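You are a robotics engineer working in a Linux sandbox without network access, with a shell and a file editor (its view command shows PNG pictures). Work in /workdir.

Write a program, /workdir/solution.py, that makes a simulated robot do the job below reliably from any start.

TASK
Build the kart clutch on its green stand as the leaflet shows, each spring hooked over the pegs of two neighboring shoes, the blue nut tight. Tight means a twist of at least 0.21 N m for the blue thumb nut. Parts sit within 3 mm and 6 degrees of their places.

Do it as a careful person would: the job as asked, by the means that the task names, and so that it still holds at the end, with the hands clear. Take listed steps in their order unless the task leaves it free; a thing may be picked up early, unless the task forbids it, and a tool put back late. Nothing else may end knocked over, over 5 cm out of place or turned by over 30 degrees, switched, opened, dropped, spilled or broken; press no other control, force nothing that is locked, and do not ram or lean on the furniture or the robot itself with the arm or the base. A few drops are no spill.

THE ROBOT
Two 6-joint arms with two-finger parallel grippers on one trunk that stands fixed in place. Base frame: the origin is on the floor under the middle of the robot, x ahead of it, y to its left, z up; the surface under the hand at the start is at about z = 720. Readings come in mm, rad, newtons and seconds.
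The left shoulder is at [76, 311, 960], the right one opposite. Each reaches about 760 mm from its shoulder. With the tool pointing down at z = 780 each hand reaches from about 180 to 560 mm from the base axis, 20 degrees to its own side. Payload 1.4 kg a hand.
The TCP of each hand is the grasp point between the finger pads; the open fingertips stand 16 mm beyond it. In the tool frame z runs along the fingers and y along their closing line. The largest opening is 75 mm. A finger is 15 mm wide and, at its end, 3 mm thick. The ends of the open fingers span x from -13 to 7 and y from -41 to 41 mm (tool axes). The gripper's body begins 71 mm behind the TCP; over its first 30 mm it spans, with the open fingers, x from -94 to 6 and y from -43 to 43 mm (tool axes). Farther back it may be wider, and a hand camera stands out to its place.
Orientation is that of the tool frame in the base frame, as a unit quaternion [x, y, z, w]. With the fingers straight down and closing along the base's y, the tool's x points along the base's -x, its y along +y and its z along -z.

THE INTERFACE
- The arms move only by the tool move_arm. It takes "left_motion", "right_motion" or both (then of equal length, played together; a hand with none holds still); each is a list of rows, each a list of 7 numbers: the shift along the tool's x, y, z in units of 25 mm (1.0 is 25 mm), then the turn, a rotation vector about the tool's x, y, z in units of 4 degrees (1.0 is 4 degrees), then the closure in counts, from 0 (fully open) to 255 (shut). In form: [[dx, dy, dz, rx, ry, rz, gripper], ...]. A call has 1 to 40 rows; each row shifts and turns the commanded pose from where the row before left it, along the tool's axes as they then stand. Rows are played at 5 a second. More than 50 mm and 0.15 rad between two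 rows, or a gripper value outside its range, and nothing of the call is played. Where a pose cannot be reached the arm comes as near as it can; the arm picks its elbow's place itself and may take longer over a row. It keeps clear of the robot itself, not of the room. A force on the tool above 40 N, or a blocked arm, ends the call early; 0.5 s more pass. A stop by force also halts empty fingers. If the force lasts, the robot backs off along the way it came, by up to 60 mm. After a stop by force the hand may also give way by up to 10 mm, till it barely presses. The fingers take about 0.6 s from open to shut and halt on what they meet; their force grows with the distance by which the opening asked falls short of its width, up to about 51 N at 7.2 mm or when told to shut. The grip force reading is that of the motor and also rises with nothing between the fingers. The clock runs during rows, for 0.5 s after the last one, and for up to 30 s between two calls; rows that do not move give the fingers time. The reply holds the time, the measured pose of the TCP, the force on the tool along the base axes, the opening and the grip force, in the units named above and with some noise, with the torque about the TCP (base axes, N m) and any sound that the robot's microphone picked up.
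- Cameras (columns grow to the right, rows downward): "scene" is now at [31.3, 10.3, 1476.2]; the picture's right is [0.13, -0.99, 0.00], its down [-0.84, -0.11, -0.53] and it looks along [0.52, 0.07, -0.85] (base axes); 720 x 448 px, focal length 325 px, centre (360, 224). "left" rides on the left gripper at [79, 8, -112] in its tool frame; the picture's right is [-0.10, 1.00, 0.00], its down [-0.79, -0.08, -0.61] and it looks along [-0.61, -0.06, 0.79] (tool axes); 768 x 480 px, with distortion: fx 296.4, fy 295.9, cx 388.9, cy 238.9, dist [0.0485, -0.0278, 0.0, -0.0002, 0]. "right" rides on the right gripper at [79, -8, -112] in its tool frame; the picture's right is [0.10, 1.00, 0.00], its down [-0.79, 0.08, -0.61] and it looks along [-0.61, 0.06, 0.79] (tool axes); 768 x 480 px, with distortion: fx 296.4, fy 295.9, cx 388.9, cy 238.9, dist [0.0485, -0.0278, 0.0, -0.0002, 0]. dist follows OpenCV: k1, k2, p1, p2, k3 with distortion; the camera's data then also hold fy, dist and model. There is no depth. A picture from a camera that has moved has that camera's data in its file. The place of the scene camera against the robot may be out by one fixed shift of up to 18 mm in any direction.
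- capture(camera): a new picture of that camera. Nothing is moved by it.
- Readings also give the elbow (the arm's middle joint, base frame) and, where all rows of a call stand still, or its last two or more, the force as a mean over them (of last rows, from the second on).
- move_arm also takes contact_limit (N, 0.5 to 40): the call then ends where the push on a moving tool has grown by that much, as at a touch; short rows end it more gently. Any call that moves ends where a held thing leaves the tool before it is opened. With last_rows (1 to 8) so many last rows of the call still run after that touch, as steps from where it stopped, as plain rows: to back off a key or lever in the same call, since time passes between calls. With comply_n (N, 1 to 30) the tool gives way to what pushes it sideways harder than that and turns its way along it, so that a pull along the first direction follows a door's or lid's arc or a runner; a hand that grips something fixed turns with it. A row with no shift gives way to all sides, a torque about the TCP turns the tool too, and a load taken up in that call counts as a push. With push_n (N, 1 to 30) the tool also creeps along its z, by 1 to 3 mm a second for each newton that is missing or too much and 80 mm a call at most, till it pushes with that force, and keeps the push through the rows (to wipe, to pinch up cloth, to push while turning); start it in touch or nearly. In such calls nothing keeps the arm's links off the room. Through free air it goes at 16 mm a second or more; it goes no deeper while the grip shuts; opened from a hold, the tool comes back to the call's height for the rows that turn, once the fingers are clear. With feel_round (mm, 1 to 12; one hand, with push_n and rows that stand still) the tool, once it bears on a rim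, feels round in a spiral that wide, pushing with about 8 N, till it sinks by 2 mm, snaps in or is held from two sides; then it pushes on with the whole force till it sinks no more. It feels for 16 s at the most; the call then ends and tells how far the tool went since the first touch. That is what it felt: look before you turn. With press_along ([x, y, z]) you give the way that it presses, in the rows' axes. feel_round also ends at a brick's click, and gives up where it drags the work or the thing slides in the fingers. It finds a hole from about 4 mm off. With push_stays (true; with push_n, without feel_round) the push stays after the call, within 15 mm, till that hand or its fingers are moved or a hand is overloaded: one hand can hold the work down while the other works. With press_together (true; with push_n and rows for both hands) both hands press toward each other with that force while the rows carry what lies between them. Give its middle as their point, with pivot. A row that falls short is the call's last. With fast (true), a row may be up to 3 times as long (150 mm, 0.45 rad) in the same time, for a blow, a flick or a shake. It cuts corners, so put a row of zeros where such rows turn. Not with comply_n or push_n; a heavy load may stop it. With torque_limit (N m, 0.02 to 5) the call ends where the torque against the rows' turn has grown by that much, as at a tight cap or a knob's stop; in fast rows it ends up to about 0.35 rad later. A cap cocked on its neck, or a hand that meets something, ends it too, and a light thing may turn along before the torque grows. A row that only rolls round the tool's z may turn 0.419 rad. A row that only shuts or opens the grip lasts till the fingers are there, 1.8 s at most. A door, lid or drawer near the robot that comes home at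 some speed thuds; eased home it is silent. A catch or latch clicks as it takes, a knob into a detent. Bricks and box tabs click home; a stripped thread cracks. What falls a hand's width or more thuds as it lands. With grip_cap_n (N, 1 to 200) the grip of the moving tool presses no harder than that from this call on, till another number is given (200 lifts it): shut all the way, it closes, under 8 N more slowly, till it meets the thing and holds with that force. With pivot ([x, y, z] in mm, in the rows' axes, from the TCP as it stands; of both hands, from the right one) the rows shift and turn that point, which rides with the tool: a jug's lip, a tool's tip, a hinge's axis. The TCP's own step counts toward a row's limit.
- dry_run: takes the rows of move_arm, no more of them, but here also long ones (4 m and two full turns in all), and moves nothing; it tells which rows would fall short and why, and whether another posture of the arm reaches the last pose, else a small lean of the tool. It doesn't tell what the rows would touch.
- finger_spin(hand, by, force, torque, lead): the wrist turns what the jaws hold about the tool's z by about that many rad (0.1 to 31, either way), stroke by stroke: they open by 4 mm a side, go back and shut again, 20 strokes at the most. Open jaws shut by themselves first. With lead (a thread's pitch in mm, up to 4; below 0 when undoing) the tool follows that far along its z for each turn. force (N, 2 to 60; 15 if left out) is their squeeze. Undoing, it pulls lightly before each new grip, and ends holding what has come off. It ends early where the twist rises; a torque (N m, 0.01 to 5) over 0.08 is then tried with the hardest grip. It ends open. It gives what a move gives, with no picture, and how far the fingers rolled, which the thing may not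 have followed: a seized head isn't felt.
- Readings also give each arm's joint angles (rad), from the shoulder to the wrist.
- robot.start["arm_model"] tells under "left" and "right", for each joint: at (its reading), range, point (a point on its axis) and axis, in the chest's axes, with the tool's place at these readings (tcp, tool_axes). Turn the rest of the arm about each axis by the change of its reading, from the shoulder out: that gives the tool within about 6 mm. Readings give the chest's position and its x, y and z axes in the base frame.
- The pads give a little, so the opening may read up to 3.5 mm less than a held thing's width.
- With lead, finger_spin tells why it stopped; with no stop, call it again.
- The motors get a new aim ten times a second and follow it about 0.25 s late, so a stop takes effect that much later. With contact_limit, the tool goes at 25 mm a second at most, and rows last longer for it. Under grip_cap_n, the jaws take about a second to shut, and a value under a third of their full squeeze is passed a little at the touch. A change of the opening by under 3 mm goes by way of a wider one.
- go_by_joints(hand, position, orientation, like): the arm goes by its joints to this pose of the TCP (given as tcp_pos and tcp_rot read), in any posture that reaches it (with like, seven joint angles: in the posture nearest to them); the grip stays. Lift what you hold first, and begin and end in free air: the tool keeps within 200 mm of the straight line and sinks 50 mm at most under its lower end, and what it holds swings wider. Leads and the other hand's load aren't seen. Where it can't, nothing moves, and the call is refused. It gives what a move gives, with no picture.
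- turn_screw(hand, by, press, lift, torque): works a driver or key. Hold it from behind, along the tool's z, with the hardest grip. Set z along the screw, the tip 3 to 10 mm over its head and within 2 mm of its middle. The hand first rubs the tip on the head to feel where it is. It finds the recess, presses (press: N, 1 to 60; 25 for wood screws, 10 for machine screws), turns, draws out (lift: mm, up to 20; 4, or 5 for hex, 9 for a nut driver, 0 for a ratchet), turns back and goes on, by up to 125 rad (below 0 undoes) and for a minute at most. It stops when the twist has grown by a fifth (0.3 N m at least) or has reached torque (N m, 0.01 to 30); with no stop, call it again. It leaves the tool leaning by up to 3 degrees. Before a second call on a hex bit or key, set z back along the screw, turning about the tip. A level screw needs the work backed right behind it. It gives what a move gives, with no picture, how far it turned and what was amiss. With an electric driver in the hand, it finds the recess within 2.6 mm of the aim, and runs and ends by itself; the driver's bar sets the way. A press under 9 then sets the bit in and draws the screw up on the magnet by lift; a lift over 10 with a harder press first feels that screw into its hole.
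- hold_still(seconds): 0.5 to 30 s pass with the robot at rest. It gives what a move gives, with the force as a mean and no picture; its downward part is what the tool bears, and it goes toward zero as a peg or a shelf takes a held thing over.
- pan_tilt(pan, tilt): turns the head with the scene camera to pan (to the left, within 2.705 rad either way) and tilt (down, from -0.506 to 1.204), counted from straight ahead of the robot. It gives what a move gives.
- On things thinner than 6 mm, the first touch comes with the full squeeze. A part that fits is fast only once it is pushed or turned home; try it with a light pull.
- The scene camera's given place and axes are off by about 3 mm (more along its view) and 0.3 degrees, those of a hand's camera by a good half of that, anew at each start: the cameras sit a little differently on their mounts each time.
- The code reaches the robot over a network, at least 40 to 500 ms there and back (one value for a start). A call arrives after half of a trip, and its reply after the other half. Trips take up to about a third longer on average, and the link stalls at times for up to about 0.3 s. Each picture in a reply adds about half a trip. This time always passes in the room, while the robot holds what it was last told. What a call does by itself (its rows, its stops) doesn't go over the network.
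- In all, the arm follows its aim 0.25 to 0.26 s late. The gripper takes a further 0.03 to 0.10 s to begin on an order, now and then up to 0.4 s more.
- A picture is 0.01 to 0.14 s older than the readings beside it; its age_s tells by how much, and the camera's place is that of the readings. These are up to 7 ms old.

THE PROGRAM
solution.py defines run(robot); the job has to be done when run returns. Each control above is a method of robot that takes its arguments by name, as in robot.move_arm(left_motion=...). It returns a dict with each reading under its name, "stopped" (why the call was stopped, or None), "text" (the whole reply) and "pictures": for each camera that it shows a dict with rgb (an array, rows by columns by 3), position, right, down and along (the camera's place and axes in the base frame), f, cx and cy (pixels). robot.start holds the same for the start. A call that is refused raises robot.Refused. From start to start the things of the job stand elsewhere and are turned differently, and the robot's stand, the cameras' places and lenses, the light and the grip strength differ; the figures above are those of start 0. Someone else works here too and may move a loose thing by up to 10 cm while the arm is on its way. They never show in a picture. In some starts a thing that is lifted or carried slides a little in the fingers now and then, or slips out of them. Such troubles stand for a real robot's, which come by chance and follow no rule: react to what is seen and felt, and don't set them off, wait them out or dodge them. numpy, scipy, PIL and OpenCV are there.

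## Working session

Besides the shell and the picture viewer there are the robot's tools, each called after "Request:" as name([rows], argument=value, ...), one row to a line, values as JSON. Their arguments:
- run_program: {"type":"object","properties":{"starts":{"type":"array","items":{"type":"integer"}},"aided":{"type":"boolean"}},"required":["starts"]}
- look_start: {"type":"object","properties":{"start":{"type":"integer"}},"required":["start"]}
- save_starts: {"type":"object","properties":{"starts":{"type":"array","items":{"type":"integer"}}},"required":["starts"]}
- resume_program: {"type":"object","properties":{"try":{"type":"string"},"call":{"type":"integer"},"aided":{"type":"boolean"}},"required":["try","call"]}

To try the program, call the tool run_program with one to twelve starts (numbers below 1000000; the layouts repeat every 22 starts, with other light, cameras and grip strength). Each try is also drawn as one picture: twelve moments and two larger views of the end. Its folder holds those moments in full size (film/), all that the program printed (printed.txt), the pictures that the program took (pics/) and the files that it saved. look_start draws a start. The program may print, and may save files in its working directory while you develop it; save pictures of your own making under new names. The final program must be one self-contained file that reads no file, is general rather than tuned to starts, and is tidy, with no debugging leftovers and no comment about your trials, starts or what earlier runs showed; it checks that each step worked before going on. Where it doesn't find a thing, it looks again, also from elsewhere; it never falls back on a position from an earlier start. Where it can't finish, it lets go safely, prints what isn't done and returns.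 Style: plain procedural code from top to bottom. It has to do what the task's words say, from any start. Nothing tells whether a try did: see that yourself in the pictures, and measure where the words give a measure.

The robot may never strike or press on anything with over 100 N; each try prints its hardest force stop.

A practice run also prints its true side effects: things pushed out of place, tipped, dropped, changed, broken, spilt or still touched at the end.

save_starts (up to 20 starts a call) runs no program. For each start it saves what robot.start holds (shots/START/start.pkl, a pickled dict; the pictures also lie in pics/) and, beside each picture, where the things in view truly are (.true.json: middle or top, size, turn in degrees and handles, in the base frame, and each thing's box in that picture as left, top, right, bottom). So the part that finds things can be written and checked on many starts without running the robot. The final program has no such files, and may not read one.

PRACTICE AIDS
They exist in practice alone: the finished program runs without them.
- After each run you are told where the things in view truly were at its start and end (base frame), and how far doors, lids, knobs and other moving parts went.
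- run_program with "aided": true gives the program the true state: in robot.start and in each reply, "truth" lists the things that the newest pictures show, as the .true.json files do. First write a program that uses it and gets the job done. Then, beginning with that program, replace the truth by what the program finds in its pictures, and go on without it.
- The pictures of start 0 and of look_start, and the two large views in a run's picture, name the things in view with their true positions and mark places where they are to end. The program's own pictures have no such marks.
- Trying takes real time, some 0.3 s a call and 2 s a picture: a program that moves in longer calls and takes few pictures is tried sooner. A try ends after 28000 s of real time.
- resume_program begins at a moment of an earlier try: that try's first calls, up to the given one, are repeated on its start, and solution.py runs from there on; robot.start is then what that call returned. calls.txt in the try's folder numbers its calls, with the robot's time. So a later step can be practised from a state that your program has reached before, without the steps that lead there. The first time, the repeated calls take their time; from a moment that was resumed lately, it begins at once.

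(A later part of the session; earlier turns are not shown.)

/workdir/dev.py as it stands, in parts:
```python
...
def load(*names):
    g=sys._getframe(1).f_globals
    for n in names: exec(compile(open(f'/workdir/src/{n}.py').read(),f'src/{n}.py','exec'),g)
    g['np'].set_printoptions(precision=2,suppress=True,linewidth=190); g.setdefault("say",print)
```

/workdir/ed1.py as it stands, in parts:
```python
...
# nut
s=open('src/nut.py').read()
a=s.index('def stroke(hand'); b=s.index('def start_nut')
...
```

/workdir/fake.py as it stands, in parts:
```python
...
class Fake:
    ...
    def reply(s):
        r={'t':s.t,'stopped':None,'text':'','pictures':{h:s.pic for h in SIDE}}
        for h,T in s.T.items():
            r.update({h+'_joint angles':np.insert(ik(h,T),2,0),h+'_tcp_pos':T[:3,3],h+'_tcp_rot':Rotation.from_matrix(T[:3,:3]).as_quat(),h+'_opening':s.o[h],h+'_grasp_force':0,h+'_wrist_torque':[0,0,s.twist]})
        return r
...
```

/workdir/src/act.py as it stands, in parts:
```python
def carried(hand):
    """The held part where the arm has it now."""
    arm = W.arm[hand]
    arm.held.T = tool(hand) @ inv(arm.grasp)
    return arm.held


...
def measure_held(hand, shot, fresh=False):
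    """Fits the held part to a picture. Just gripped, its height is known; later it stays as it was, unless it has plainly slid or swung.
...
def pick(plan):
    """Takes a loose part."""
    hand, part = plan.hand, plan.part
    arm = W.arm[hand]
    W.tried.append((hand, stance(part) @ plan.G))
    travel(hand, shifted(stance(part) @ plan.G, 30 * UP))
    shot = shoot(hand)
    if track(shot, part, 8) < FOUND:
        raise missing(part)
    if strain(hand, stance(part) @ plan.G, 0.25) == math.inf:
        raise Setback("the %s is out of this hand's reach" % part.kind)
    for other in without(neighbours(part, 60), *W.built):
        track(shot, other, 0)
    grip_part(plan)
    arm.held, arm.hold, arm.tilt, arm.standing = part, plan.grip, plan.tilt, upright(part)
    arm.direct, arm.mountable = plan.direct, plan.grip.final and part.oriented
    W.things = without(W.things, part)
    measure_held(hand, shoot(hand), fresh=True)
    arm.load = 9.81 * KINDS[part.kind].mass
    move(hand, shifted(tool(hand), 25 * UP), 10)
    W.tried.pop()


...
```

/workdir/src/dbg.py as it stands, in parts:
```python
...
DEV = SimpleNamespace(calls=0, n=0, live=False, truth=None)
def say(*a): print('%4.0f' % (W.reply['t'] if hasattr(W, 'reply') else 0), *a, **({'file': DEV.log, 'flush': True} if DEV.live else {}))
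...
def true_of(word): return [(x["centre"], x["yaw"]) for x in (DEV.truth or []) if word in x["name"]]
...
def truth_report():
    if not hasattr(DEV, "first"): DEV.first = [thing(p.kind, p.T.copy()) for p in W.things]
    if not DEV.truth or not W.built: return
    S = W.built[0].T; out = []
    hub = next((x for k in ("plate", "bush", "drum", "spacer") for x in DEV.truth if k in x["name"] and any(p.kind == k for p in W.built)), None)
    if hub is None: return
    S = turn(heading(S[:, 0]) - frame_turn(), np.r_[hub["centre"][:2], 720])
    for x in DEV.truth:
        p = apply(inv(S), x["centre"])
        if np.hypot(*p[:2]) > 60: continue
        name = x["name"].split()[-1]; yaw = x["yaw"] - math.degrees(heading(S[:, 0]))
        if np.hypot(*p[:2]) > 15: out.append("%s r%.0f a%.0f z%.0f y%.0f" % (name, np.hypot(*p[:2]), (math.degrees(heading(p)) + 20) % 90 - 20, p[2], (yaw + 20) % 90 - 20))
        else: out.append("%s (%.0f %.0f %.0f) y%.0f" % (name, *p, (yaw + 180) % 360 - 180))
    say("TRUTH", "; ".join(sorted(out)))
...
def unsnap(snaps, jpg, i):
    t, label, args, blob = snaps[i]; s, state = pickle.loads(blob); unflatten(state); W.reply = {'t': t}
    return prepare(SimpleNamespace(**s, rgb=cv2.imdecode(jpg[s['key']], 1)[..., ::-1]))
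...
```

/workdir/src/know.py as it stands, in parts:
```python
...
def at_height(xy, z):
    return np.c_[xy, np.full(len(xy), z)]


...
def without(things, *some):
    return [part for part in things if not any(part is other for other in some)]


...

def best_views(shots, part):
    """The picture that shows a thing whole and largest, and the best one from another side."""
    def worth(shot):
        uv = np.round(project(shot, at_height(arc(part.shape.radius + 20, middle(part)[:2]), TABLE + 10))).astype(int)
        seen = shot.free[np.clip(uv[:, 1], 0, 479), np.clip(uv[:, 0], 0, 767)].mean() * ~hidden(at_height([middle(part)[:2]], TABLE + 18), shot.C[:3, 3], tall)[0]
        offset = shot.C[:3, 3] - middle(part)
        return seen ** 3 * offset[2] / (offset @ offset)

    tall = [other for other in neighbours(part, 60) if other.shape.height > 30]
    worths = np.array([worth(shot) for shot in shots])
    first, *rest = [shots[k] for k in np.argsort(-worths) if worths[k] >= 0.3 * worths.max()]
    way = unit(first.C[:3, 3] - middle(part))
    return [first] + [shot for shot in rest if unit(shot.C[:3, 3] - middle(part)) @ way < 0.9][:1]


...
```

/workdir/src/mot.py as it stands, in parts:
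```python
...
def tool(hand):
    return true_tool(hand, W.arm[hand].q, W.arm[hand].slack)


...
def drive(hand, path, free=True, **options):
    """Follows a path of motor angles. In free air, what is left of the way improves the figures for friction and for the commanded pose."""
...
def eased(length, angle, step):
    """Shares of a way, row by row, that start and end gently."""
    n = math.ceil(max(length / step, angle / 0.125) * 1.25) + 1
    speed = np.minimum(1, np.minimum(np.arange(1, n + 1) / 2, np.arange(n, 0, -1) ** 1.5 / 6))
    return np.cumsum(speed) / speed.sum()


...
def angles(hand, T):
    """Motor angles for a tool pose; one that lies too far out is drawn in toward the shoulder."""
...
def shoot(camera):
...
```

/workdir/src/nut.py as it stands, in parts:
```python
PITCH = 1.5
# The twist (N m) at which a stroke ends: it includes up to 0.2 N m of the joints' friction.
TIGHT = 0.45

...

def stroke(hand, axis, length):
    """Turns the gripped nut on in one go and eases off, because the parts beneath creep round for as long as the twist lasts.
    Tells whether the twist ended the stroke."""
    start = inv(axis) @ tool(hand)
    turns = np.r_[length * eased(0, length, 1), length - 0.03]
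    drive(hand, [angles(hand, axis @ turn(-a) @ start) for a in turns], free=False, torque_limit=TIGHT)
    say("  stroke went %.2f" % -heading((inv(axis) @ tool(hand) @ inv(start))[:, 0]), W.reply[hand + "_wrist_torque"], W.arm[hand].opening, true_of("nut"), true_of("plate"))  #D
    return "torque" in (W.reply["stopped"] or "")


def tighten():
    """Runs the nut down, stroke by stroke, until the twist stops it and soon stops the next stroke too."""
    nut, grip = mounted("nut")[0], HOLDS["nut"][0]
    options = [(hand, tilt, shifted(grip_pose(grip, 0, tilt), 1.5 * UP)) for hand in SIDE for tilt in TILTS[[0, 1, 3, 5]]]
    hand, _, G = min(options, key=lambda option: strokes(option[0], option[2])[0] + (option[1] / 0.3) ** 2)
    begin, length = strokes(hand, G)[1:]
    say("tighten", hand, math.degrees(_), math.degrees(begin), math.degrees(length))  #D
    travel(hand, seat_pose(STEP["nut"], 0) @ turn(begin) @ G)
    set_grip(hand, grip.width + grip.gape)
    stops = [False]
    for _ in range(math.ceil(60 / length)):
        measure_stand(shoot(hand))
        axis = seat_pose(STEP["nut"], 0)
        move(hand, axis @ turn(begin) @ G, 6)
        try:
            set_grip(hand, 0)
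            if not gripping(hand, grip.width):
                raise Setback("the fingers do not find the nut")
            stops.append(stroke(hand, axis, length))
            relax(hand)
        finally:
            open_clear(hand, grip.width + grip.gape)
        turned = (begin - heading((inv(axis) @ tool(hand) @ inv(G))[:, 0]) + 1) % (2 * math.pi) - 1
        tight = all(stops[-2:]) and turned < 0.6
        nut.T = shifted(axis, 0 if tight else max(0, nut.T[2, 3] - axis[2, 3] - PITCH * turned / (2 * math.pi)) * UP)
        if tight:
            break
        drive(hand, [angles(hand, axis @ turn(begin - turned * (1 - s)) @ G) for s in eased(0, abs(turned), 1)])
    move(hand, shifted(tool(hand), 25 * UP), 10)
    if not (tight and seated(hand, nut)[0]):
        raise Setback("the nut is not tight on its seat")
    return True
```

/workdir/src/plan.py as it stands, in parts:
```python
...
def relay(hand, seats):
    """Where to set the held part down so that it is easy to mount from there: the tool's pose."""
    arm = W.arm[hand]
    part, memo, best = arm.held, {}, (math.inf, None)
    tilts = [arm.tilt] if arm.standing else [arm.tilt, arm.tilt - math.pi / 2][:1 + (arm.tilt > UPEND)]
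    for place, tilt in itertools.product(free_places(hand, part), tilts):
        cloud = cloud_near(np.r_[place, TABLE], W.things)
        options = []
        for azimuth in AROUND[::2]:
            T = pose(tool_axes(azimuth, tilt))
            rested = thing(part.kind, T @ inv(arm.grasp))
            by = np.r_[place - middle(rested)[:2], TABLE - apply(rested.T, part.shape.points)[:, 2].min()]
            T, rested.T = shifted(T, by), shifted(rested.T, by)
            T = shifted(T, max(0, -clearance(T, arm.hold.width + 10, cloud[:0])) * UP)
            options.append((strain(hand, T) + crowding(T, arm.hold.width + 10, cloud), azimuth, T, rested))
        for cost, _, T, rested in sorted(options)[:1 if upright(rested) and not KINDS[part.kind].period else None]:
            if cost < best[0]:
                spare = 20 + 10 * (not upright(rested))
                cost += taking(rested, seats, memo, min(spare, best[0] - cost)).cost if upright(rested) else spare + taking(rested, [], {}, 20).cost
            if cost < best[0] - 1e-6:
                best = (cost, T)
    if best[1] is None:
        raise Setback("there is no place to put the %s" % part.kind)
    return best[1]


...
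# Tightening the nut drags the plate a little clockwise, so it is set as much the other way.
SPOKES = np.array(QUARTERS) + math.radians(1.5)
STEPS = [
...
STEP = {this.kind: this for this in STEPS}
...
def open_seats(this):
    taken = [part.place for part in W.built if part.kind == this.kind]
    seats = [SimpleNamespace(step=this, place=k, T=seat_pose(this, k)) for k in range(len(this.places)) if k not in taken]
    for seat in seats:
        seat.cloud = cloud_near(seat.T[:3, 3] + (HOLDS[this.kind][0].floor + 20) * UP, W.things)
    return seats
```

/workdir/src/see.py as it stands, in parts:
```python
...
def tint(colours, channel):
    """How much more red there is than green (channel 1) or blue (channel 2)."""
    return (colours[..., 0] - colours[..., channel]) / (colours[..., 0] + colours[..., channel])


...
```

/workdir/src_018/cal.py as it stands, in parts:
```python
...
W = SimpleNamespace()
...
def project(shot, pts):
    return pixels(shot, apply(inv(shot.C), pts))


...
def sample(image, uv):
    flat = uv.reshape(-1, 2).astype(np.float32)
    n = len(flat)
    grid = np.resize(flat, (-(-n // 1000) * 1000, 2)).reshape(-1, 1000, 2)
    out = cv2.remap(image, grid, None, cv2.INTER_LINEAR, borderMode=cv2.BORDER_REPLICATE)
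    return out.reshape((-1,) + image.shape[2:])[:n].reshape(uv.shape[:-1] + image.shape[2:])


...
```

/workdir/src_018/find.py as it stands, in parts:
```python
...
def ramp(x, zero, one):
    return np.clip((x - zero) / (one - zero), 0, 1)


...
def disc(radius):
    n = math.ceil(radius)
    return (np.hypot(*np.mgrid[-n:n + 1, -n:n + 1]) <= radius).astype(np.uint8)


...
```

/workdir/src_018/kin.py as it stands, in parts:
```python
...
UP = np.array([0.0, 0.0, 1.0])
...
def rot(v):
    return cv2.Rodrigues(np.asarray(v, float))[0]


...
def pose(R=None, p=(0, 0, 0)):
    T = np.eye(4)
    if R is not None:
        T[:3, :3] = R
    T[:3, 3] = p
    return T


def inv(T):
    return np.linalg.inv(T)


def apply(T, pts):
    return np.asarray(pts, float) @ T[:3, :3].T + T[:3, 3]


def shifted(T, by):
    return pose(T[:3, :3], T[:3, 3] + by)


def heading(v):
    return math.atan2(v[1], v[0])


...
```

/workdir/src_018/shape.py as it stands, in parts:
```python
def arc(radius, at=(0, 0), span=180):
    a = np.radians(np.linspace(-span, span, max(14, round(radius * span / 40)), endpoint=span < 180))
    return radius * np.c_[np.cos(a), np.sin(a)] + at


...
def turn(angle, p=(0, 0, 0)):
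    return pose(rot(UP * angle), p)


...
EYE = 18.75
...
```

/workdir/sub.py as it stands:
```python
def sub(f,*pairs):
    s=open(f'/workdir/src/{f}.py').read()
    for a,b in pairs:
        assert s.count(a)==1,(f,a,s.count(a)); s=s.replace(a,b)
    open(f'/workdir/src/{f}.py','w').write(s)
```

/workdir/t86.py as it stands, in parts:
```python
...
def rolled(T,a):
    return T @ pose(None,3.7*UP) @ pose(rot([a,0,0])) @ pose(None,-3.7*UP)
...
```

View /workdir/v/a.png

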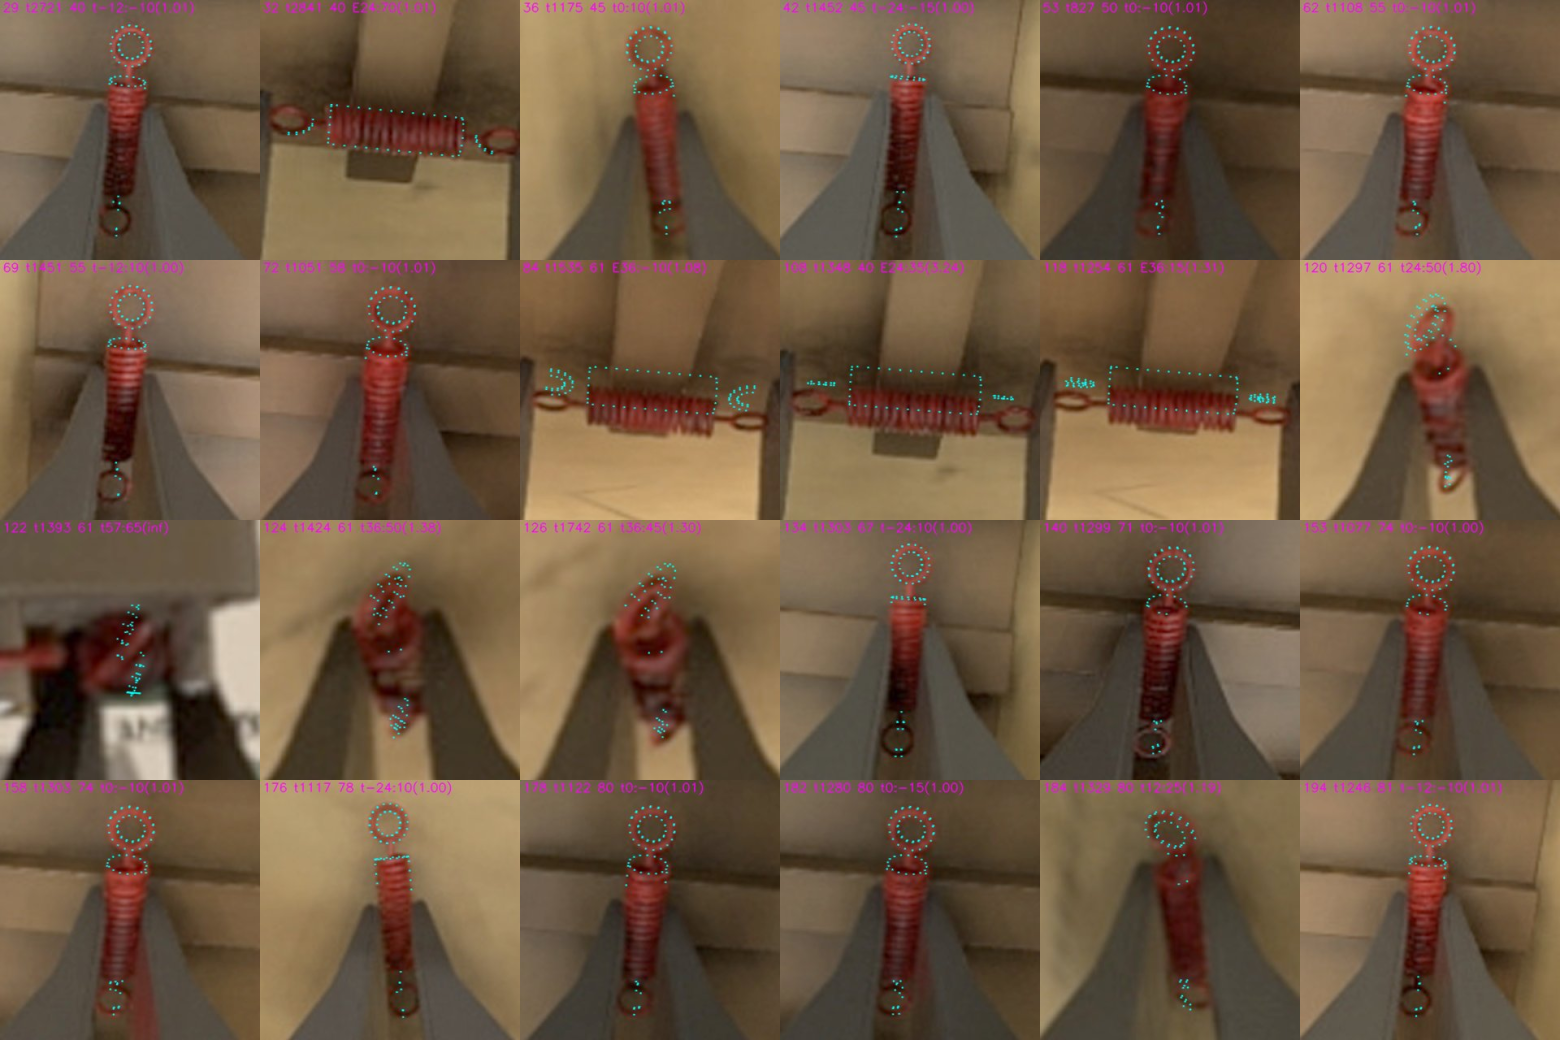

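```bash
cd /workdir && cat > e.py <<'EOF'
from sub import sub
sub('know',
('''def best_views(''','''def rolled(T, angle):
    """A spring's pose, rolled about its own axis."""
    return T @ pose(rot([angle, 0, 0]), 3.7 * UP) @ pose(None, -3.7 * UP)


def roll(shot, T):
    """How far a spring is plainly rolled about its axis, by the shape of its eyes in a picture."""
    rolls = np.radians(np.arange(-65, 66, 5))
    red, scores = tint(shot.soft, 1), np.zeros(len(rolls))
    coil = project(shot, apply(T, [(x, y, z) for x in (-12.5, 12.5) for y, z in arc(4, (0, 3.7))]))
    free = cv2.fillConvexPoly(shot.free.copy(), cv2.convexHull(np.round(coil).astype(np.int32)), 0)
    for x in (-EYE, EYE):
        centre = apply(T, [[x, 0, 3.7]])
        scale = shot.K[0, 0] / apply(inv(shot.C), centre)[0, 2]
        uv = project(shot, centre) + np.argwhere(disc(5.5 * scale)) - math.ceil(5.5 * scale)
        uv = uv[sample(free, uv) > 0]
        if len(uv) > 30:
            patches = sample(red, uv + np.argwhere(np.ones((7, 7)))[:, None] - 3)
            rings = [project(shot, apply(rolled(T, a), at_height(3.25 / 20 * arc(20) + [x, 0], 3.7))) for a in rolls]
            wires = ramp(np.array([cdist(uv, ring).min(1) for ring in rings]), 0.7 * scale + 1.2, 0.7 * scale - 1.2)
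            wires -= wires.mean(1, keepdims=True)
            scores += (wires @ patches.T).max(1) / (np.linalg.norm(wires, axis=1) + 1e-6)
    say("  roll %.0f %.3f" % (math.degrees(rolls[scores.argmax()]), scores.max() / (1e-9 + scores[len(rolls) // 2])), [x["tilt"] for x in DEV.truth or [] if "spring" in x["name"]])  #D
    return rolls[scores.argmax()] if scores.max() > 1.025 * scores[len(rolls) // 2] else 0.0


def best_views('''))
sub('act',
('''    arm.direct, arm.mountable = plan.direct, plan.grip.final and part.oriented
    W.things = without(W.things, part)
    measure_held(hand, shoot(hand), fresh=True)
''','''    W.things = without(W.things, part)
    shot = shoot(hand)
    measure_held(hand, shot, fresh=True)
    arm.roll = roll(shot, carried(hand).T) if part.kind == "spring" and plan.grip.final else 0.0
    arm.direct, arm.mountable = plan.direct, plan.grip.final and part.oriented and not arm.roll
'''))
sub('plan',
('''    """Where to set the held part down so that it is easy to mount from there: the tool's pose."""''',
'''    """Where to set the held part down so that it is easy to mount from there: the tool's pose. A rolled spring is rolled back."""'''),
('''            T, rested.T = shifted(T, by), shifted(rested.T, by)
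''','''            rested.T = shifted(rested.T, by)
            T = rolled(rested.T, -np.clip(arm.roll, -0.4, 0.4)) @ arm.grasp
'''),
('math.radians(1.5)','math.radians(2.8)'))
s=open('src/nut.py').read()
a=s.index('def stroke(hand, axis'); b=s.index('def tighten')
s=s[:a]+'''def stroke(hand, axis, turns, limit):
    """Turns the gripped nut through a row of angles. Tells whether the twist ended that, by growing as far as the limit."""
    start = inv(axis) @ tool(hand)
    drive(hand, [angles(hand, axis @ turn(-a) @ start) for a in turns], free=False, torque_limit=limit)
    say("  stroke went %.2f" % -heading((inv(axis) @ tool(hand) @ inv(start))[:, 0]), W.reply[hand + "_wrist_torque"], W.arm[hand].opening, true_of("nut"), true_of("plate"))  #D
    return "torque" in (W.reply["stopped"] or "")


'''+s[b:]
open('src/nut.py','w').write(s)
sub('nut',
('''# The twist (N m) at which a stroke ends: it includes up to 0.2 N m of the joints' friction.
TIGHT = 0.45''','''# The twist read at the wrist (N m) that counts as tight: it includes up to 0.2 N m of the joints' friction.
TIGHT = 0.42'''),
('''"""Runs the nut down, stroke by stroke, until the twist stops it and soon stops the next stroke too."""''',
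'''"""Runs the nut down, stroke by stroke, until the twist stops it; a short stroke then measures whether it is tight.
    Each stroke goes in one sweep and eases off, because the parts beneath creep round for as long as the twist lasts."""'''),
('    stops = [False]\n','    stiff = tight = False\n'),
('            stops.append(stroke(hand, axis, length))\n','''            if stiff:
                stiff, tight = False, stroke(hand, axis, 0.3 * eased(0, 0.3, 1), 2 * TIGHT) or W.reply[hand + "_wrist_torque"][2] > TIGHT
            else:
                stiff = stroke(hand, axis, np.r_[length * eased(0, length, 1), length - 0.03], TIGHT)
'''),
('        tight = all(stops[-2:]) and turned < 0.6\n',''))
sub('dbg',
('''(yaw + 20) % 90 - 20))''','''(yaw + 20) % 90 - 20) + " t%d" % x["tilt"])'''),
('''(yaw + 180) % 360 - 180))''','''(yaw + 180) % 360 - 180) + " t%d" % x["tilt"])'''))
EOF
python3 e.py; grep -n "^def ring\|ring(" src/shape.py | cut -c1-80; sed -i 's/cdist(uv, ring).min(1) for ring in rings/cdist(uv, eye).min(1) for eye in eyes/; s/            rings = \[project/            eyes = [project/' src/know.py
cat > src/e10.py <<'EOF'
true_roll = roll
FAKES = [0.4, 0.4]
def roll(shot, T):
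    a = true_roll(shot, T)
    key = int([x["centre"][0] for x in DEV.first_truth if "spacer" in x["name"]][0])
    if key % 2 and FAKES: say("  FAKE"); return FAKES.pop() * (1 if key % 4 == 1 else -1)
    return a
EOF
./mk.sh extra=e10; python3 names.py | head -1; cat > /tmp/t.py <<'EOF'
from dev import *
load(*'kin cal shape hand see find mot know plan act fix nut job dbg'.split())
for r in ('61','80'):
    S,J=pickle.load(open(f'runs/022_start{r}/snaps.pkl','rb'))
    for i,s in enumerate(S):
        if s[1]=='held' and s[2][1] and pickle.loads(s[3])[1][4][s[2][0]]['hold'].width==7.1:
            shot=unsnap(S,J,i); h=s[2][0]; sy=say; say=lambda *a:None; measure_held(h,shot,True); say=sy
            W.arm[h].roll=roll(shot,carried(h).T)
            if W.arm[h].roll: t=time.time(); T=relay(h,open_seats(STEP['spring'])); print(h,T[:3,3],'lean',math.degrees(math.asin(T[2,1])),'rested',(T@inv(W.arm[h].grasp))[:3,2:].T,time.time()-t)
EOF
PYTHONPATH=. python3 /tmp/t.py
```

```text
65:def ring(outer, inner, low, high):
81:    "spacer": solid(*ring(14.3, 10.1, 0.3, 7.7)),
92:    "washer": solid(*ring(14.3, 5.7, 0.3, 2.7)),
undefined restore RESUMETraceback (most recent call last):
  File "/tmp/t.py", line 2, in <module>
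    load(*'kin cal shape hand see find mot know plan act fix nut job dbg'.split())
    ~~~~^^^^^^^^^^^^^^^^^^^^^^^^^^^^^^^^^^^^^^^^^^^^^^^^^^^^^^^^^^^^^^^^^^^^^^^^^^
  File "/workdir/dev.py", line 4, in load
    for n in names: exec(compile(open(f'/workdir/src/{n}.py').read(),f'src/{n}.py','exec'),g)
                    ~~~~^^^^^^^^^^^^^^^^^^^^^^^^^^^^^^^^^^^^^^^^^^^^^^^^^^^^^^^^^^^^^^^^^^^^^
  File "src/kin.py", line 6, in <module>
    import cv2
ModuleNotFoundError: No module named 'cv2'
```

```bash
cd /workdir && cp /tmp/t.py t87.py && python3 t87.py
```

```text
1048   roll 5 1.000 []
1101   roll 0 1.000 []
1132   roll 0 1.000 []
1210   roll 0 1.000 []
1298   roll 50 1.800 []
left [310.17 -60.91 740.4 ] lean 22.916132054355522 rested [[ -0.39  -0.01   0.92]
 [316.44 -64.98 724.47]] 1.076343297958374
1394   roll 65 453215512.643 []
left [310.6  -56.98 746.73] lean 22.918250291226713 rested [[ -0.39   0.     0.92]
 [316.44 -65.01 733.88]] 0.8187642097473145
1425   roll 50 1.376 []
left [310.05 -54.59 739.9 ] lean 22.911165646402186 rested [[ -0.39   0.01   0.92]
 [316.44 -65.03 724.91]] 0.8949587345123291
1743   roll 45 1.300 []
left [309.81 -56.47 739.91] lean 22.914825002430266 rested [[ -0.39   0.01   0.92]
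 [316.44 -65.02 724.96]] 0.9436533451080322
1123   roll -10 1.011 []
1174   roll 0 1.000 []
1224   roll 0 1.000 []
1281   roll -15 1.000 []
1330   roll 25 1.192 []
left [411.4  330.46 740.16] lean -22.9182534479571 rested [[ -0.     0.39   0.92]
 [420.01 323.56 724.81]] 1.542968511581421
1384   roll 0 1.000 []
1418   roll 0 1.000 []
```

Request:
run_program(starts=[88,89,90,91,92,94,98,99,101,104,105,106], aided=true)

```text
start 88: the program ran to its end; ended at 3197 s after 1221 calls; force stops 0; side effects: none; picture: runs/023_start88/film.png
truly, at the start (base frame, mm): black spacer middle [645.0, 170.0, 724.0], turned 79.0 degrees; drive plate middle [281.0, 117.0, 729.0], turned 153.0 degrees; clutch shoe middle [203.0, -167.0, 732.0], turned 162.0 degrees; brass weight middle [593.0, 62.0, 732.0], turned 81.0 degrees; red spring middle [415.0, -314.0, 735.0], turned -57.0 degrees; clutch shoe middle [645.0, -75.0, 732.0], turned -12.0 degrees; red spring middle [457.0, -287.0, 735.0], turned -57.0 degrees; clutch shoe middle [670.0, 49.0, 732.0], turned -151.0 degrees; brass weight middle [371.0, -28.0, 732.0], turned 152.0 degrees; red spring middle [499.0, -260.0, 735.0], turned -57.0 degrees; clutch shoe middle [459.0, -47.0, 732.0], turned 73.0 degrees; red spring middle [541.0, -233.0, 735.0], turned -57.0 degrees; bronze bush middle [633.0, 437.0, 740.0], turned -106.0 degrees; gold grease guard middle [514.0, 549.0, 725.0], turned 106.0 degrees; clutch drum middle [504.0, 274.0, 745.0], turned -1.0 degrees; thrust washer middle [504.0, -314.0, 733.0], turned -57.0 degrees
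truly, at the end (base frame, mm): drive plate middle [460.0, 100.0, 767.0], turned -88.0 degrees; clutch shoe middle [493.0, 101.0, 775.0], turned 1.0 degrees; red spring middle [406.0, 408.0, 724.0], turned 0.0 degrees; clutch shoe middle [427.0, 99.0, 775.0], turned -178.0 degrees; red spring middle [456.0, -288.0, 735.0], turned -57.0 degrees; clutch shoe middle [461.0, 67.0, 775.0], turned -89.0 degrees; red spring middle [497.0, -261.0, 735.0], turned -57.0 degrees; clutch shoe middle [459.0, 133.0, 775.0], turned 92.0 degrees; red spring middle [539.0, -233.0, 735.0], turned -57.0 degrees; bronze bush middle [633.0, 437.0, 740.0], turned -106.0 degrees; gold grease guard middle [514.0, 549.0, 725.0], turned 106.0 degrees; clutch drum middle [504.0, 274.0, 745.0], turned -1.0 degrees; thrust washer middle [503.0, -314.0, 733.0], turned -57.0 degrees; blue thumb nut middle [278.0, 404.0, 728.0], turned -179.0 degrees; parts board middle [476.0, -274.0, 727.0], turned -57.0 degrees
Stopped, because the spring cannot be found. Not done: spring, bush, guard, drum, washer, nut, tightening.

start 89: the program ran to its end; ended at 2133 s after 867 calls; force stops 0; side effects: none; picture: runs/023_start89/film.png
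truly, at the start (base frame, mm): black spacer middle [482.0, 612.0, 724.0], turned 101.0 degrees; drive plate middle [563.0, 323.0, 729.0], turned 25.0 degrees; clutch shoe middle [518.0, -308.0, 732.0], turned 53.0 degrees; brass weight middle [361.0, 86.0, 732.0], turned 114.0 degrees; red spring middle [435.0, -167.0, 735.0], turned -97.0 degrees; clutch shoe middle [320.0, -154.0, 732.0], turned 0.0 degrees; brass weight middle [390.0, -186.0, 725.0], turned 82.0 degrees; red spring middle [484.0, -173.0, 735.0], turned -97.0 degrees; clutch shoe middle [414.0, 1.0, 732.0], turned -7.0 degrees; brass weight middle [601.0, -232.0, 736.0], turned -168.0 degrees; red spring middle [534.0, -179.0, 735.0], turned -97.0 degrees; clutch shoe middle [521.0, -1.0, 732.0], turned -84.0 degrees; brass weight middle [695.0, -249.0, 732.0], turned -94.0 degrees; red spring middle [583.0, -186.0, 735.0], turned -97.0 degrees; bronze bush middle [282.0, 535.0, 740.0], turned -161.0 degrees; gold grease guard middle [498.0, 461.0, 725.0], turned 81.0 degrees
truly, at the end (base frame, mm): drive plate middle [460.0, 150.0, 767.0], turned -91.0 degrees; bronze bush middle [460.0, 150.0, 795.0], turned 118.0 degrees; gold grease guard middle [460.0, 150.0, 793.0], turned 45.0 degrees; clutch drum middle [461.0, 150.0, 789.0], turned -154.0 degrees; thrust washer middle [461.0, 150.0, 816.0], turned -65.0 degrees; blue thumb nut middle [460.0, 150.0, 826.0], turned -12.0 degrees
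The clutch is built and the nut is tight.

start 90: the program ran to its end; ended at 3420 s after 1278 calls; force stops 0; side effects: none; picture: runs/023_start90/film.png
truly, at the start (base frame, mm): black spacer middle [353.0, 403.0, 724.0], turned 67.0 degrees; drive plate middle [322.0, 27.0, 729.0], turned 35.0 degrees; clutch shoe middle [550.0, -88.0, 732.0], turned -153.0 degrees; brass weight middle [563.0, -283.0, 736.0], turned -44.0 degrees; red spring middle [408.0, -232.0, 735.0], turned -89.0 degrees; clutch shoe middle [441.0, -101.0, 732.0], turned -15.0 degrees; red spring middle [458.0, -232.0, 735.0], turned -89.0 degrees; clutch shoe middle [435.0, -6.0, 732.0], turned 160.0 degrees; brass weight middle [634.0, -371.0, 732.0], turned -180.0 degrees; red spring middle [508.0, -231.0, 735.0], turned -89.0 degrees; clutch shoe middle [311.0, -139.0, 732.0], turned 170.0 degrees; brass weight middle [623.0, -278.0, 732.0], turned 138.0 degrees; red spring middle [558.0, -231.0, 735.0], turned -89.0 degrees; bronze bush middle [453.0, 478.0, 740.0], turned -125.0 degrees; gold grease guard middle [389.0, 266.0, 725.0], turned 138.0 degrees; clutch drum middle [609.0, 55.0, 745.0], turned 28.0 degrees
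truly, at the end (base frame, mm): drive plate middle [460.0, 100.0, 767.0], turned -88.0 degrees; clutch shoe middle [461.0, 67.0, 775.0], turned -88.0 degrees; brass weight middle [433.0, 86.0, 775.0], turned -12.0 degrees; red spring middle [490.0, 369.0, 724.0], turned 1.0 degrees; clutch shoe middle [493.0, 101.0, 775.0], turned 2.0 degrees; red spring middle [460.0, -232.0, 735.0], turned -90.0 degrees; clutch shoe middle [427.0, 98.0, 775.0], turned -178.0 degrees; red spring middle [510.0, -232.0, 735.0], turned -90.0 degrees; clutch shoe middle [459.0, 133.0, 775.0], turned 93.0 degrees; brass weight middle [474.0, 73.0, 775.0], turned -178.0 degrees; red spring middle [561.0, -231.0, 735.0], turned -90.0 degrees; bronze bush middle [453.0, 478.0, 740.0], turned -125.0 degrees; gold grease guard middle [389.0, 266.0, 725.0], turned 138.0 degrees; clutch drum middle [609.0, 55.0, 745.0], turned 28.0 degrees; thrust washer middle [486.0, -280.0, 733.0], turned -90.0 degrees; blue thumb nut middle [613.0, 199.0, 728.0], turned -136.0 degrees
Stopped, because the spring cannot be found. Not done: spring, bush, guard, drum, washer, nut, tightening.

start 91: the program ran to its end; ended at 3265 s after 1191 calls; force stops 0; side effects: none; picture: runs/023_start91/film.png
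truly, at the start (base frame, mm): black spacer middle [611.0, 70.0, 724.0], turned -165.0 degrees; drive plate middle [314.0, 142.0, 729.0], turned 77.0 degrees; clutch shoe middle [645.0, -327.0, 732.0], turned -7.0 degrees; brass weight middle [591.0, -392.0, 732.0], turned -136.0 degrees; red spring middle [362.0, -287.0, 735.0], turned -91.0 degrees; clutch shoe middle [617.0, -153.0, 732.0], turned 160.0 degrees; brass weight middle [567.0, -98.0, 732.0], turned 19.0 degrees; red spring middle [412.0, -288.0, 735.0], turned -91.0 degrees; clutch shoe middle [510.0, 191.0, 732.0], turned -9.0 degrees; brass weight middle [501.0, -404.0, 732.0], turned 50.0 degrees; red spring middle [462.0, -289.0, 735.0], turned -91.0 degrees; clutch shoe middle [353.0, -155.0, 732.0], turned -51.0 degrees; brass weight middle [446.0, -131.0, 732.0], turned -17.0 degrees; red spring middle [512.0, -290.0, 735.0], turned -91.0 degrees; bronze bush middle [376.0, 351.0, 740.0], turned 49.0 degrees; gold grease guard middle [469.0, 475.0, 725.0], turned -69.0 degrees
truly, at the end (base frame, mm): drive plate middle [460.0, 50.0, 767.0], turned -88.0 degrees; clutch shoe middle [493.0, 51.0, 775.0], turned 3.0 degrees; red spring middle [417.0, 231.0, 724.0], turned -179.0 degrees; clutch shoe middle [459.0, 83.0, 775.0], turned 92.0 degrees; red spring middle [413.0, -288.0, 735.0], turned -91.0 degrees; clutch shoe middle [461.0, 17.0, 775.0], turned -86.0 degrees; red spring middle [463.0, -289.0, 735.0], turned -91.0 degrees; clutch shoe middle [427.0, 49.0, 775.0], turned -178.0 degrees; red spring middle [513.0, -290.0, 735.0], turned -91.0 degrees; bronze bush middle [376.0, 351.0, 740.0], turned 49.0 degrees; gold grease guard middle [469.0, 475.0, 725.0], turned -69.0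 degrees; clutch drum middle [562.0, 304.0, 745.0], turned -95.0 degrees; thrust washer middle [437.0, -337.0, 733.0], turned -91.0 degrees; blue thumb nut middle [269.0, 371.0, 728.0], turned -59.0 degrees; parts board middle [438.0, -289.0, 727.0], turned -91.0 degrees
Stopped, because the spring cannot be found. Not done: spring, bush, guard, drum, washer, nut, tightening.

start 92: the program ran to its end; ended at 1759 s after 749 calls; force stops 0; side effects: none; picture: runs/023_start92/film.png
truly, at the start (base frame, mm): black spacer middle [573.0, 43.0, 724.0], turned 1.0 degrees; drive plate middle [375.0, 152.0, 729.0], turned -64.0 degrees; clutch shoe middle [580.0, -25.0, 732.0], turned -88.0 degrees; brass weight middle [368.0, -237.0, 732.0], turned -79.0 degrees; red spring middle [462.0, -350.0, 735.0], turned -120.0 degrees; clutch shoe middle [324.0, 8.0, 732.0], turned -42.0 degrees; brass weight middle [658.0, -220.0, 732.0], turned 114.0 degrees; red spring middle [505.0, -375.0, 735.0], turned -120.0 degrees; clutch shoe middle [296.0, -120.0, 732.0], turned -56.0 degrees; brass weight middle [366.0, -294.0, 732.0], turned 54.0 degrees; red spring middle [548.0, -400.0, 735.0], turned -120.0 degrees; clutch shoe middle [650.0, -132.0, 732.0], turned -81.0 degrees; brass weight middle [389.0, -116.0, 732.0], turned 3.0 degrees; red spring middle [592.0, -425.0, 735.0], turned -120.0 degrees; bronze bush middle [399.0, 282.0, 740.0], turned -67.0 degrees; gold grease guard middle [510.0, 358.0, 725.0], turned -49.0 degrees
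truly, at the end (base frame, mm): drive plate middle [460.0, 0.0, 767.0], turned -88.0 degrees; clutch shoe middle [459.0, 33.0, 775.0], turned 92.0 degrees; brass weight middle [447.0, 27.0, 775.0], turned -19.0 degrees; red spring middle [448.0, -183.0, 724.0], turned -179.0 degrees; clutch shoe middle [462.0, -33.0, 775.0], turned -87.0 degrees; brass weight middle [488.0, 14.0, 775.0], turned -160.0 degrees; red spring middle [507.0, -376.0, 735.0], turned -120.0 degrees; clutch shoe middle [427.0, -1.0, 775.0], turned -176.0 degrees; brass weight middle [474.0, -27.0, 775.0], turned 100.0 degrees; red spring middle [550.0, -401.0, 735.0], turned -120.0 degrees; clutch shoe middle [494.0, 2.0, 775.0], turned 1.0 degrees; brass weight middle [433.0, -13.0, 775.0], turned 59.0 degrees; red spring middle [594.0, -427.0, 735.0], turned -120.0 degrees; bronze bush middle [399.0, 282.0, 740.0], turned -67.0 degrees; gold grease guard middle [510.0, 358.0, 725.0], turned -49.0 degrees; clutch drum middle [602.0, 184.0, 745.0], turned 28.0 degrees
Stopped, because no way is found to hold the spring for its seat. Not done: spring, bush, guard, drum, washer, nut, tightening.

start 94: the program ran to its end; ended at 2086 s after 773 calls; force stops 0; side effects: none; picture: runs/023_start94/film.png
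truly, at the start (base frame, mm): black spacer middle [552.0, 54.0, 724.0], turned 164.0 degrees; drive plate middle [244.0, 328.0, 729.0], turned 105.0 degrees; clutch shoe middle [308.0, -73.0, 732.0], turned 51.0 degrees; brass weight middle [538.0, -251.0, 736.0], turned 89.0 degrees; red spring middle [388.0, -246.0, 735.0], turned -70.0 degrees; clutch shoe middle [326.0, 183.0, 732.0], turned -66.0 degrees; brass weight middle [457.0, -77.0, 732.0], turned -111.0 degrees; red spring middle [435.0, -229.0, 735.0], turned -70.0 degrees; clutch shoe middle [405.0, 27.0, 732.0], turned 110.0 degrees; brass weight middle [698.0, -162.0, 732.0], turned 111.0 degrees; red spring middle [482.0, -212.0, 735.0], turned -70.0 degrees; clutch shoe middle [608.0, -31.0, 732.0], turned 42.0 degrees; brass weight middle [513.0, -65.0, 732.0], turned -25.0 degrees; red spring middle [529.0, -196.0, 735.0], turned -70.0 degrees; bronze bush middle [310.0, 552.0, 740.0], turned 61.0 degrees; gold grease guard middle [540.0, 475.0, 725.0], turned 112.0 degrees
truly, at the end (base frame, mm): drive plate middle [460.0, 150.0, 767.0], turned -89.0 degrees; bronze bush middle [460.0, 150.0, 795.0], turned -2.0 degrees; gold grease guard middle [461.0, 150.0, 793.0], turned 95.0 degrees; clutch drum middle [460.0, 150.0, 789.0], turned 88.0 degrees; thrust washer middle [460.0, 150.0, 816.0], turned -31.0 degrees; blue thumb nut middle [460.0, 150.0, 826.0], turned 49.0 degrees
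The clutch is built and the nut is tight.

start 98: the program ran to its end; ended at 3916 s after 1243 calls; force stops 0; side effects: none; picture: runs/023_start98/film.png
truly, at the start (base frame, mm): black spacer middle [477.0, 333.0, 724.0], turned 95.0 degrees; drive plate middle [315.0, 158.0, 729.0], turned -151.0 degrees; clutch shoe middle [436.0, -151.0, 732.0], turned -128.0 degrees; brass weight middle [350.0, 23.0, 732.0], turned -78.0 degrees; red spring middle [451.0, -329.0, 735.0], turned -84.0 degrees; clutch shoe middle [612.0, 55.0, 732.0], turned 156.0 degrees; brass weight middle [247.0, -70.0, 732.0], turned -83.0 degrees; red spring middle [501.0, -324.0, 735.0], turned -84.0 degrees; clutch shoe middle [309.0, -257.0, 732.0], turned 142.0 degrees; brass weight middle [374.0, -64.0, 732.0], turned -112.0 degrees; red spring middle [551.0, -319.0, 735.0], turned -84.0 degrees; clutch shoe middle [619.0, -89.0, 732.0], turned 148.0 degrees; brass weight middle [492.0, -80.0, 732.0], turned 150.0 degrees; red spring middle [601.0, -314.0, 735.0], turned -84.0 degrees; bronze bush middle [443.0, 169.0, 740.0], turned -89.0 degrees; gold grease guard middle [596.0, 356.0, 725.0], turned 115.0 degrees
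truly, at the end (base frame, mm): drive plate middle [460.0, 50.0, 767.0], turned -89.0 degrees; clutch shoe middle [427.0, 49.0, 775.0], turned -176.0 degrees; red spring middle [445.0, 361.0, 724.0], turned 0.0 degrees; clutch shoe middle [459.0, 83.0, 775.0], turned 91.0 degrees; red spring middle [501.0, -324.0, 735.0], turned -84.0 degrees; clutch shoe middle [461.0, 17.0, 775.0], turned -89.0 degrees; red spring middle [551.0, -319.0, 735.0], turned -84.0 degrees; clutch shoe middle [493.0, 51.0, 775.0], turned 1.0 degrees; red spring middle [601.0, -314.0, 735.0], turned -84.0 degrees; bronze bush middle [443.0, 169.0, 740.0], turned -89.0 degrees; gold grease guard middle [596.0, 356.0, 725.0], turned 115.0 degrees; clutch drum middle [595.0, 222.0, 745.0], turned 87.0 degrees; thrust washer middle [531.0, -369.0, 733.0], turned -84.0 degrees; blue thumb nut middle [473.0, 245.0, 728.0], turned -101.0 degrees
Stopped, because the spring cannot be found. Not done: spring, bush, guard, drum, washer, nut, tightening.

start 99: the program ran to its end; ended at 2204 s after 949 calls; force stops 0; side effects: none; picture: runs/023_start99/film.png
truly, at the start (base frame, mm): black spacer middle [658.0, 224.0, 724.0], turned -175.0 degrees; drive plate middle [290.0, 125.0, 729.0], turned -69.0 degrees; clutch shoe middle [409.0, 182.0, 732.0], turned 86.0 degrees; brass weight middle [693.0, -251.0, 732.0], turned 77.0 degrees; red spring middle [428.0, -255.0, 735.0], turned -74.0 degrees; clutch shoe middle [243.0, -215.0, 732.0], turned 85.0 degrees; brass weight middle [444.0, -49.0, 732.0], turned 141.0 degrees; red spring middle [476.0, -240.0, 735.0], turned -74.0 degrees; clutch shoe middle [596.0, -94.0, 732.0], turned 67.0 degrees; brass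 weight middle [698.0, -330.0, 732.0], turned 120.0 degrees; red spring middle [524.0, -226.0, 735.0], turned -74.0 degrees; clutch shoe middle [328.0, -32.0, 732.0], turned -50.0 degrees; brass weight middle [264.0, -33.0, 732.0], turned 147.0 degrees; red spring middle [572.0, -212.0, 735.0], turned -74.0 degrees; bronze bush middle [379.0, 276.0, 740.0], turned 135.0 degrees; gold grease guard middle [518.0, 323.0, 725.0], turned -86.0 degrees
truly, at the end (base frame, mm): drive plate middle [460.0, 50.0, 767.0], turned -91.0 degrees; bronze bush middle [460.0, 50.0, 795.0], turned 100.0 degrees; gold grease guard middle [460.0, 51.0, 793.0], turned -120.0 degrees; clutch drum middle [460.0, 50.0, 789.0], turned 100.0 degrees; thrust washer middle [460.0, 49.0, 816.0], turned -37.0 degrees; blue thumb nut middle [460.0, 50.0, 826.0], turned 124.0 degrees
The clutch is built and the nut is tight.

start 101: the program ran to its end; ended at 2258 s after 968 calls; force stops 0; side effects: none; picture: runs/023_start101/film.png
truly, at the start (base frame, mm): black spacer middle [489.0, -16.0, 724.0], turned 158.0 degrees; drive plate middle [419.0, 241.0, 729.0], turned -174.0 degrees; clutch shoe middle [303.0, 18.0, 732.0], turned 129.0 degrees; brass weight middle [664.0, -84.0, 732.0], turned 65.0 degrees; red spring middle [446.0, -249.0, 735.0], turned -91.0 degrees; clutch shoe middle [407.0, -385.0, 732.0], turned -93.0 degrees; brass weight middle [687.0, 98.0, 732.0], turned -6.0 degrees; red spring middle [496.0, -250.0, 735.0], turned -91.0 degrees; clutch shoe middle [382.0, -145.0, 732.0], turned -106.0 degrees; brass weight middle [302.0, -161.0, 732.0], turned 2.0 degrees; red spring middle [546.0, -251.0, 735.0], turned -91.0 degrees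; clutch shoe middle [616.0, 140.0, 732.0], turned 133.0 degrees; brass weight middle [655.0, 27.0, 732.0], turned 11.0 degrees; red spring middle [596.0, -252.0, 735.0], turned -91.0 degrees; bronze bush middle [377.0, 415.0, 740.0], turned -10.0 degrees; gold grease guard middle [620.0, 441.0, 725.0], turned 69.0 degrees
truly, at the end (base frame, mm): drive plate middle [460.0, 100.0, 767.0], turned -91.0 degrees; bronze bush middle [460.0, 100.0, 795.0], turned -20.0 degrees; gold grease guard middle [461.0, 100.0, 793.0], turned 21.0 degrees; clutch drum middle [461.0, 100.0, 789.0], turned -109.0 degrees; thrust washer middle [460.0, 100.0, 816.0], turned -55.0 degrees; blue thumb nut middle [460.0, 100.0, 825.0], turned 47.0 degrees
The clutch is built and the nut is tight.

start 104: the program ran to its end; ended at 3503 s after 1381 calls; force stops 0; side effects: none; picture: runs/023_start104/film.png
truly, at the start (base frame, mm): black spacer middle [527.0, 349.0, 724.0], turned 28.0 degrees; drive plate middle [332.0, 196.0, 729.0], turned 25.0 degrees; clutch shoe middle [682.0, -82.0, 732.0], turned -105.0 degrees; brass weight middle [390.0, 22.0, 732.0], turned -158.0 degrees; red spring middle [460.0, -236.0, 735.0], turned -94.0 degrees; clutch shoe middle [445.0, -44.0, 732.0], turned 38.0 degrees; brass weight middle [482.0, -394.0, 732.0], turned 103.0 degrees; red spring middle [510.0, -240.0, 735.0], turned -94.0 degrees; clutch shoe middle [524.0, -101.0, 732.0], turned -161.0 degrees; red spring middle [560.0, -243.0, 735.0], turned -94.0 degrees; clutch shoe middle [315.0, -219.0, 732.0], turned 91.0 degrees; brass weight middle [603.0, 28.0, 732.0], turned -76.0 degrees; red spring middle [610.0, -246.0, 735.0], turned -94.0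 degrees; bronze bush middle [440.0, 231.0, 740.0], turned -78.0 degrees; gold grease guard middle [508.0, 465.0, 725.0], turned -126.0 degrees; clutch drum middle [694.0, 95.0, 745.0], turned -113.0 degrees
truly, at the end (base frame, mm): drive plate middle [510.0, 100.0, 767.0], turned -89.0 degrees; clutch shoe middle [544.0, 100.0, 775.0], turned 0.0 degrees; brass weight middle [497.0, 127.0, 775.0], turned -37.0 degrees; red spring middle [353.0, -30.0, 724.0], turned 180.0 degrees; clutch shoe middle [477.0, 99.0, 775.0], turned -179.0 degrees; brass weight middle [482.0, 86.0, 775.0], turned 149.0 degrees; red spring middle [508.0, -240.0, 735.0], turned -94.0 degrees; clutch shoe middle [509.0, 133.0, 775.0], turned 93.0 degrees; brass weight middle [538.0, 113.0, 775.0], turned -170.0 degrees; red spring middle [558.0, -243.0, 735.0], turned -94.0 degrees; clutch shoe middle [511.0, 67.0, 775.0], turned -85.0 degrees; brass weight middle [523.0, 73.0, 775.0], turned -30.0 degrees; red spring middle [608.0, -246.0, 735.0], turned -94.0 degrees; bronze bush middle [440.0, 231.0, 740.0], turned -78.0 degrees; gold grease guard middle [508.0, 465.0, 725.0], turned -126.0 degrees; clutch drum middle [694.0, 95.0, 745.0], turned -113.0 degrees
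Stopped, because the spring cannot be found. Not done: spring, bush, guard, drum, washer, nut, tightening.

start 105: the program ran to its end; ended at 1565 s after 607 calls; force stops 0; side effects: none; picture: runs/023_start105/film.png
truly, at the start (base frame, mm): black spacer middle [438.0, 403.0, 724.0], turned -156.0 degrees; drive plate middle [675.0, -13.0, 729.0], turned -7.0 degrees; clutch shoe middle [517.0, -180.0, 732.0], turned -19.0 degrees; brass weight middle [601.0, -193.0, 732.0], turned -1.0 degrees; red spring middle [479.0, -360.0, 735.0], turned -100.0 degrees; clutch shoe middle [673.0, -238.0, 732.0], turned 128.0 degrees; brass weight middle [567.0, -140.0, 732.0], turned -144.0 degrees; red spring middle [528.0, -369.0, 735.0], turned -100.0 degrees; clutch shoe middle [288.0, -219.0, 732.0], turned 153.0 degrees; brass weight middle [499.0, -276.0, 725.0], turned 169.0 degrees; red spring middle [577.0, -378.0, 735.0], turned -100.0 degrees; clutch shoe middle [506.0, -535.0, 732.0], turned 163.0 degrees; brass weight middle [628.0, -183.0, 732.0], turned 144.0 degrees; red spring middle [626.0, -387.0, 735.0], turned -100.0 degrees; bronze bush middle [550.0, 272.0, 740.0], turned 171.0 degrees; gold grease guard middle [630.0, 197.0, 725.0], turned -1.0 degrees
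truly, at the end (base frame, mm): drive plate middle [510.0, -50.0, 767.0], turned -87.0 degrees; clutch shoe middle [508.0, -17.0, 775.0], turned 93.0 degrees; brass weight middle [497.0, -145.0, 725.0], turned 21.0 degrees; red spring middle [479.0, -360.0, 735.0], turned -100.0 degrees; clutch shoe middle [514.0, -252.0, 729.0], turned 170.0 degrees; brass weight middle [535.0, -150.0, 725.0], turned -127.0 degrees; red spring middle [528.0, -369.0, 735.0], turned -100.0 degrees; clutch shoe middle [512.0, -83.0, 775.0], turned -87.0 degrees; brass weight middle [465.0, -290.0, 725.0], turned 89.0 degrees; red spring middle [577.0, -378.0, 735.0], turned -100.0 degrees; clutch shoe middle [477.0, -52.0, 775.0], turned -177.0 degrees; brass weight middle [628.0, -183.0, 732.0], turned 144.0 degrees; red spring middle [626.0, -387.0, 735.0], turned -100.0 degrees; bronze bush middle [550.0, 272.0, 740.0], turned 171.0 degrees; gold grease guard middle [630.0, 197.0, 725.0], turned -1.0 degrees; clutch drum middle [466.0, 78.0, 745.0], turned -35.0 degrees
Stopped, because the shoe cannot be found. Not done: shoe, weight, spring, bush, guard, drum, washer, nut, tightening.

start 106: the program ran to its end; ended at 2093 s after 899 calls; force stops 0; side effects: none; picture: runs/023_start106/film.png
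truly, at the start (base frame, mm): black spacer middle [212.0, 283.0, 724.0], turned -146.0 degrees; drive plate middle [384.0, 234.0, 729.0], turned -146.0 degrees; clutch shoe middle [600.0, -63.0, 732.0], turned 167.0 degrees; brass weight middle [229.0, -245.0, 732.0], turned -162.0 degrees; red spring middle [426.0, -236.0, 735.0], turned -96.0 degrees; clutch shoe middle [428.0, -105.0, 732.0], turned -10.0 degrees; red spring middle [476.0, -241.0, 735.0], turned -96.0 degrees; clutch shoe middle [557.0, 34.0, 732.0], turned -58.0 degrees; brass weight middle [456.0, -46.0, 732.0], turned 35.0 degrees; red spring middle [525.0, -246.0, 735.0], turned -96.0 degrees; clutch shoe middle [541.0, -394.0, 732.0], turned -165.0 degrees; brass weight middle [338.0, 2.0, 732.0], turned -62.0 degrees; red spring middle [575.0, -251.0, 735.0], turned -96.0 degrees; bronze bush middle [732.0, 421.0, 740.0], turned -97.0 degrees; gold grease guard middle [321.0, 467.0, 725.0], turned 128.0 degrees; clutch drum middle [638.0, 147.0, 745.0], turned 171.0 degrees
truly, at the end (base frame, mm): drive plate middle [460.0, 100.0, 767.0], turned -90.0 degrees; bronze bush middle [460.0, 100.0, 795.0], turned -144.0 degrees; gold grease guard middle [460.0, 100.0, 793.0], turned 68.0 degrees; clutch drum middle [460.0, 100.0, 789.0], turned -141.0 degrees; thrust washer middle [461.0, 100.0, 816.0], turned -71.0 degrees; blue thumb nut middle [460.0, 100.0, 825.0], turned -116.0 degrees
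The clutch is built and the nut is tight.
```

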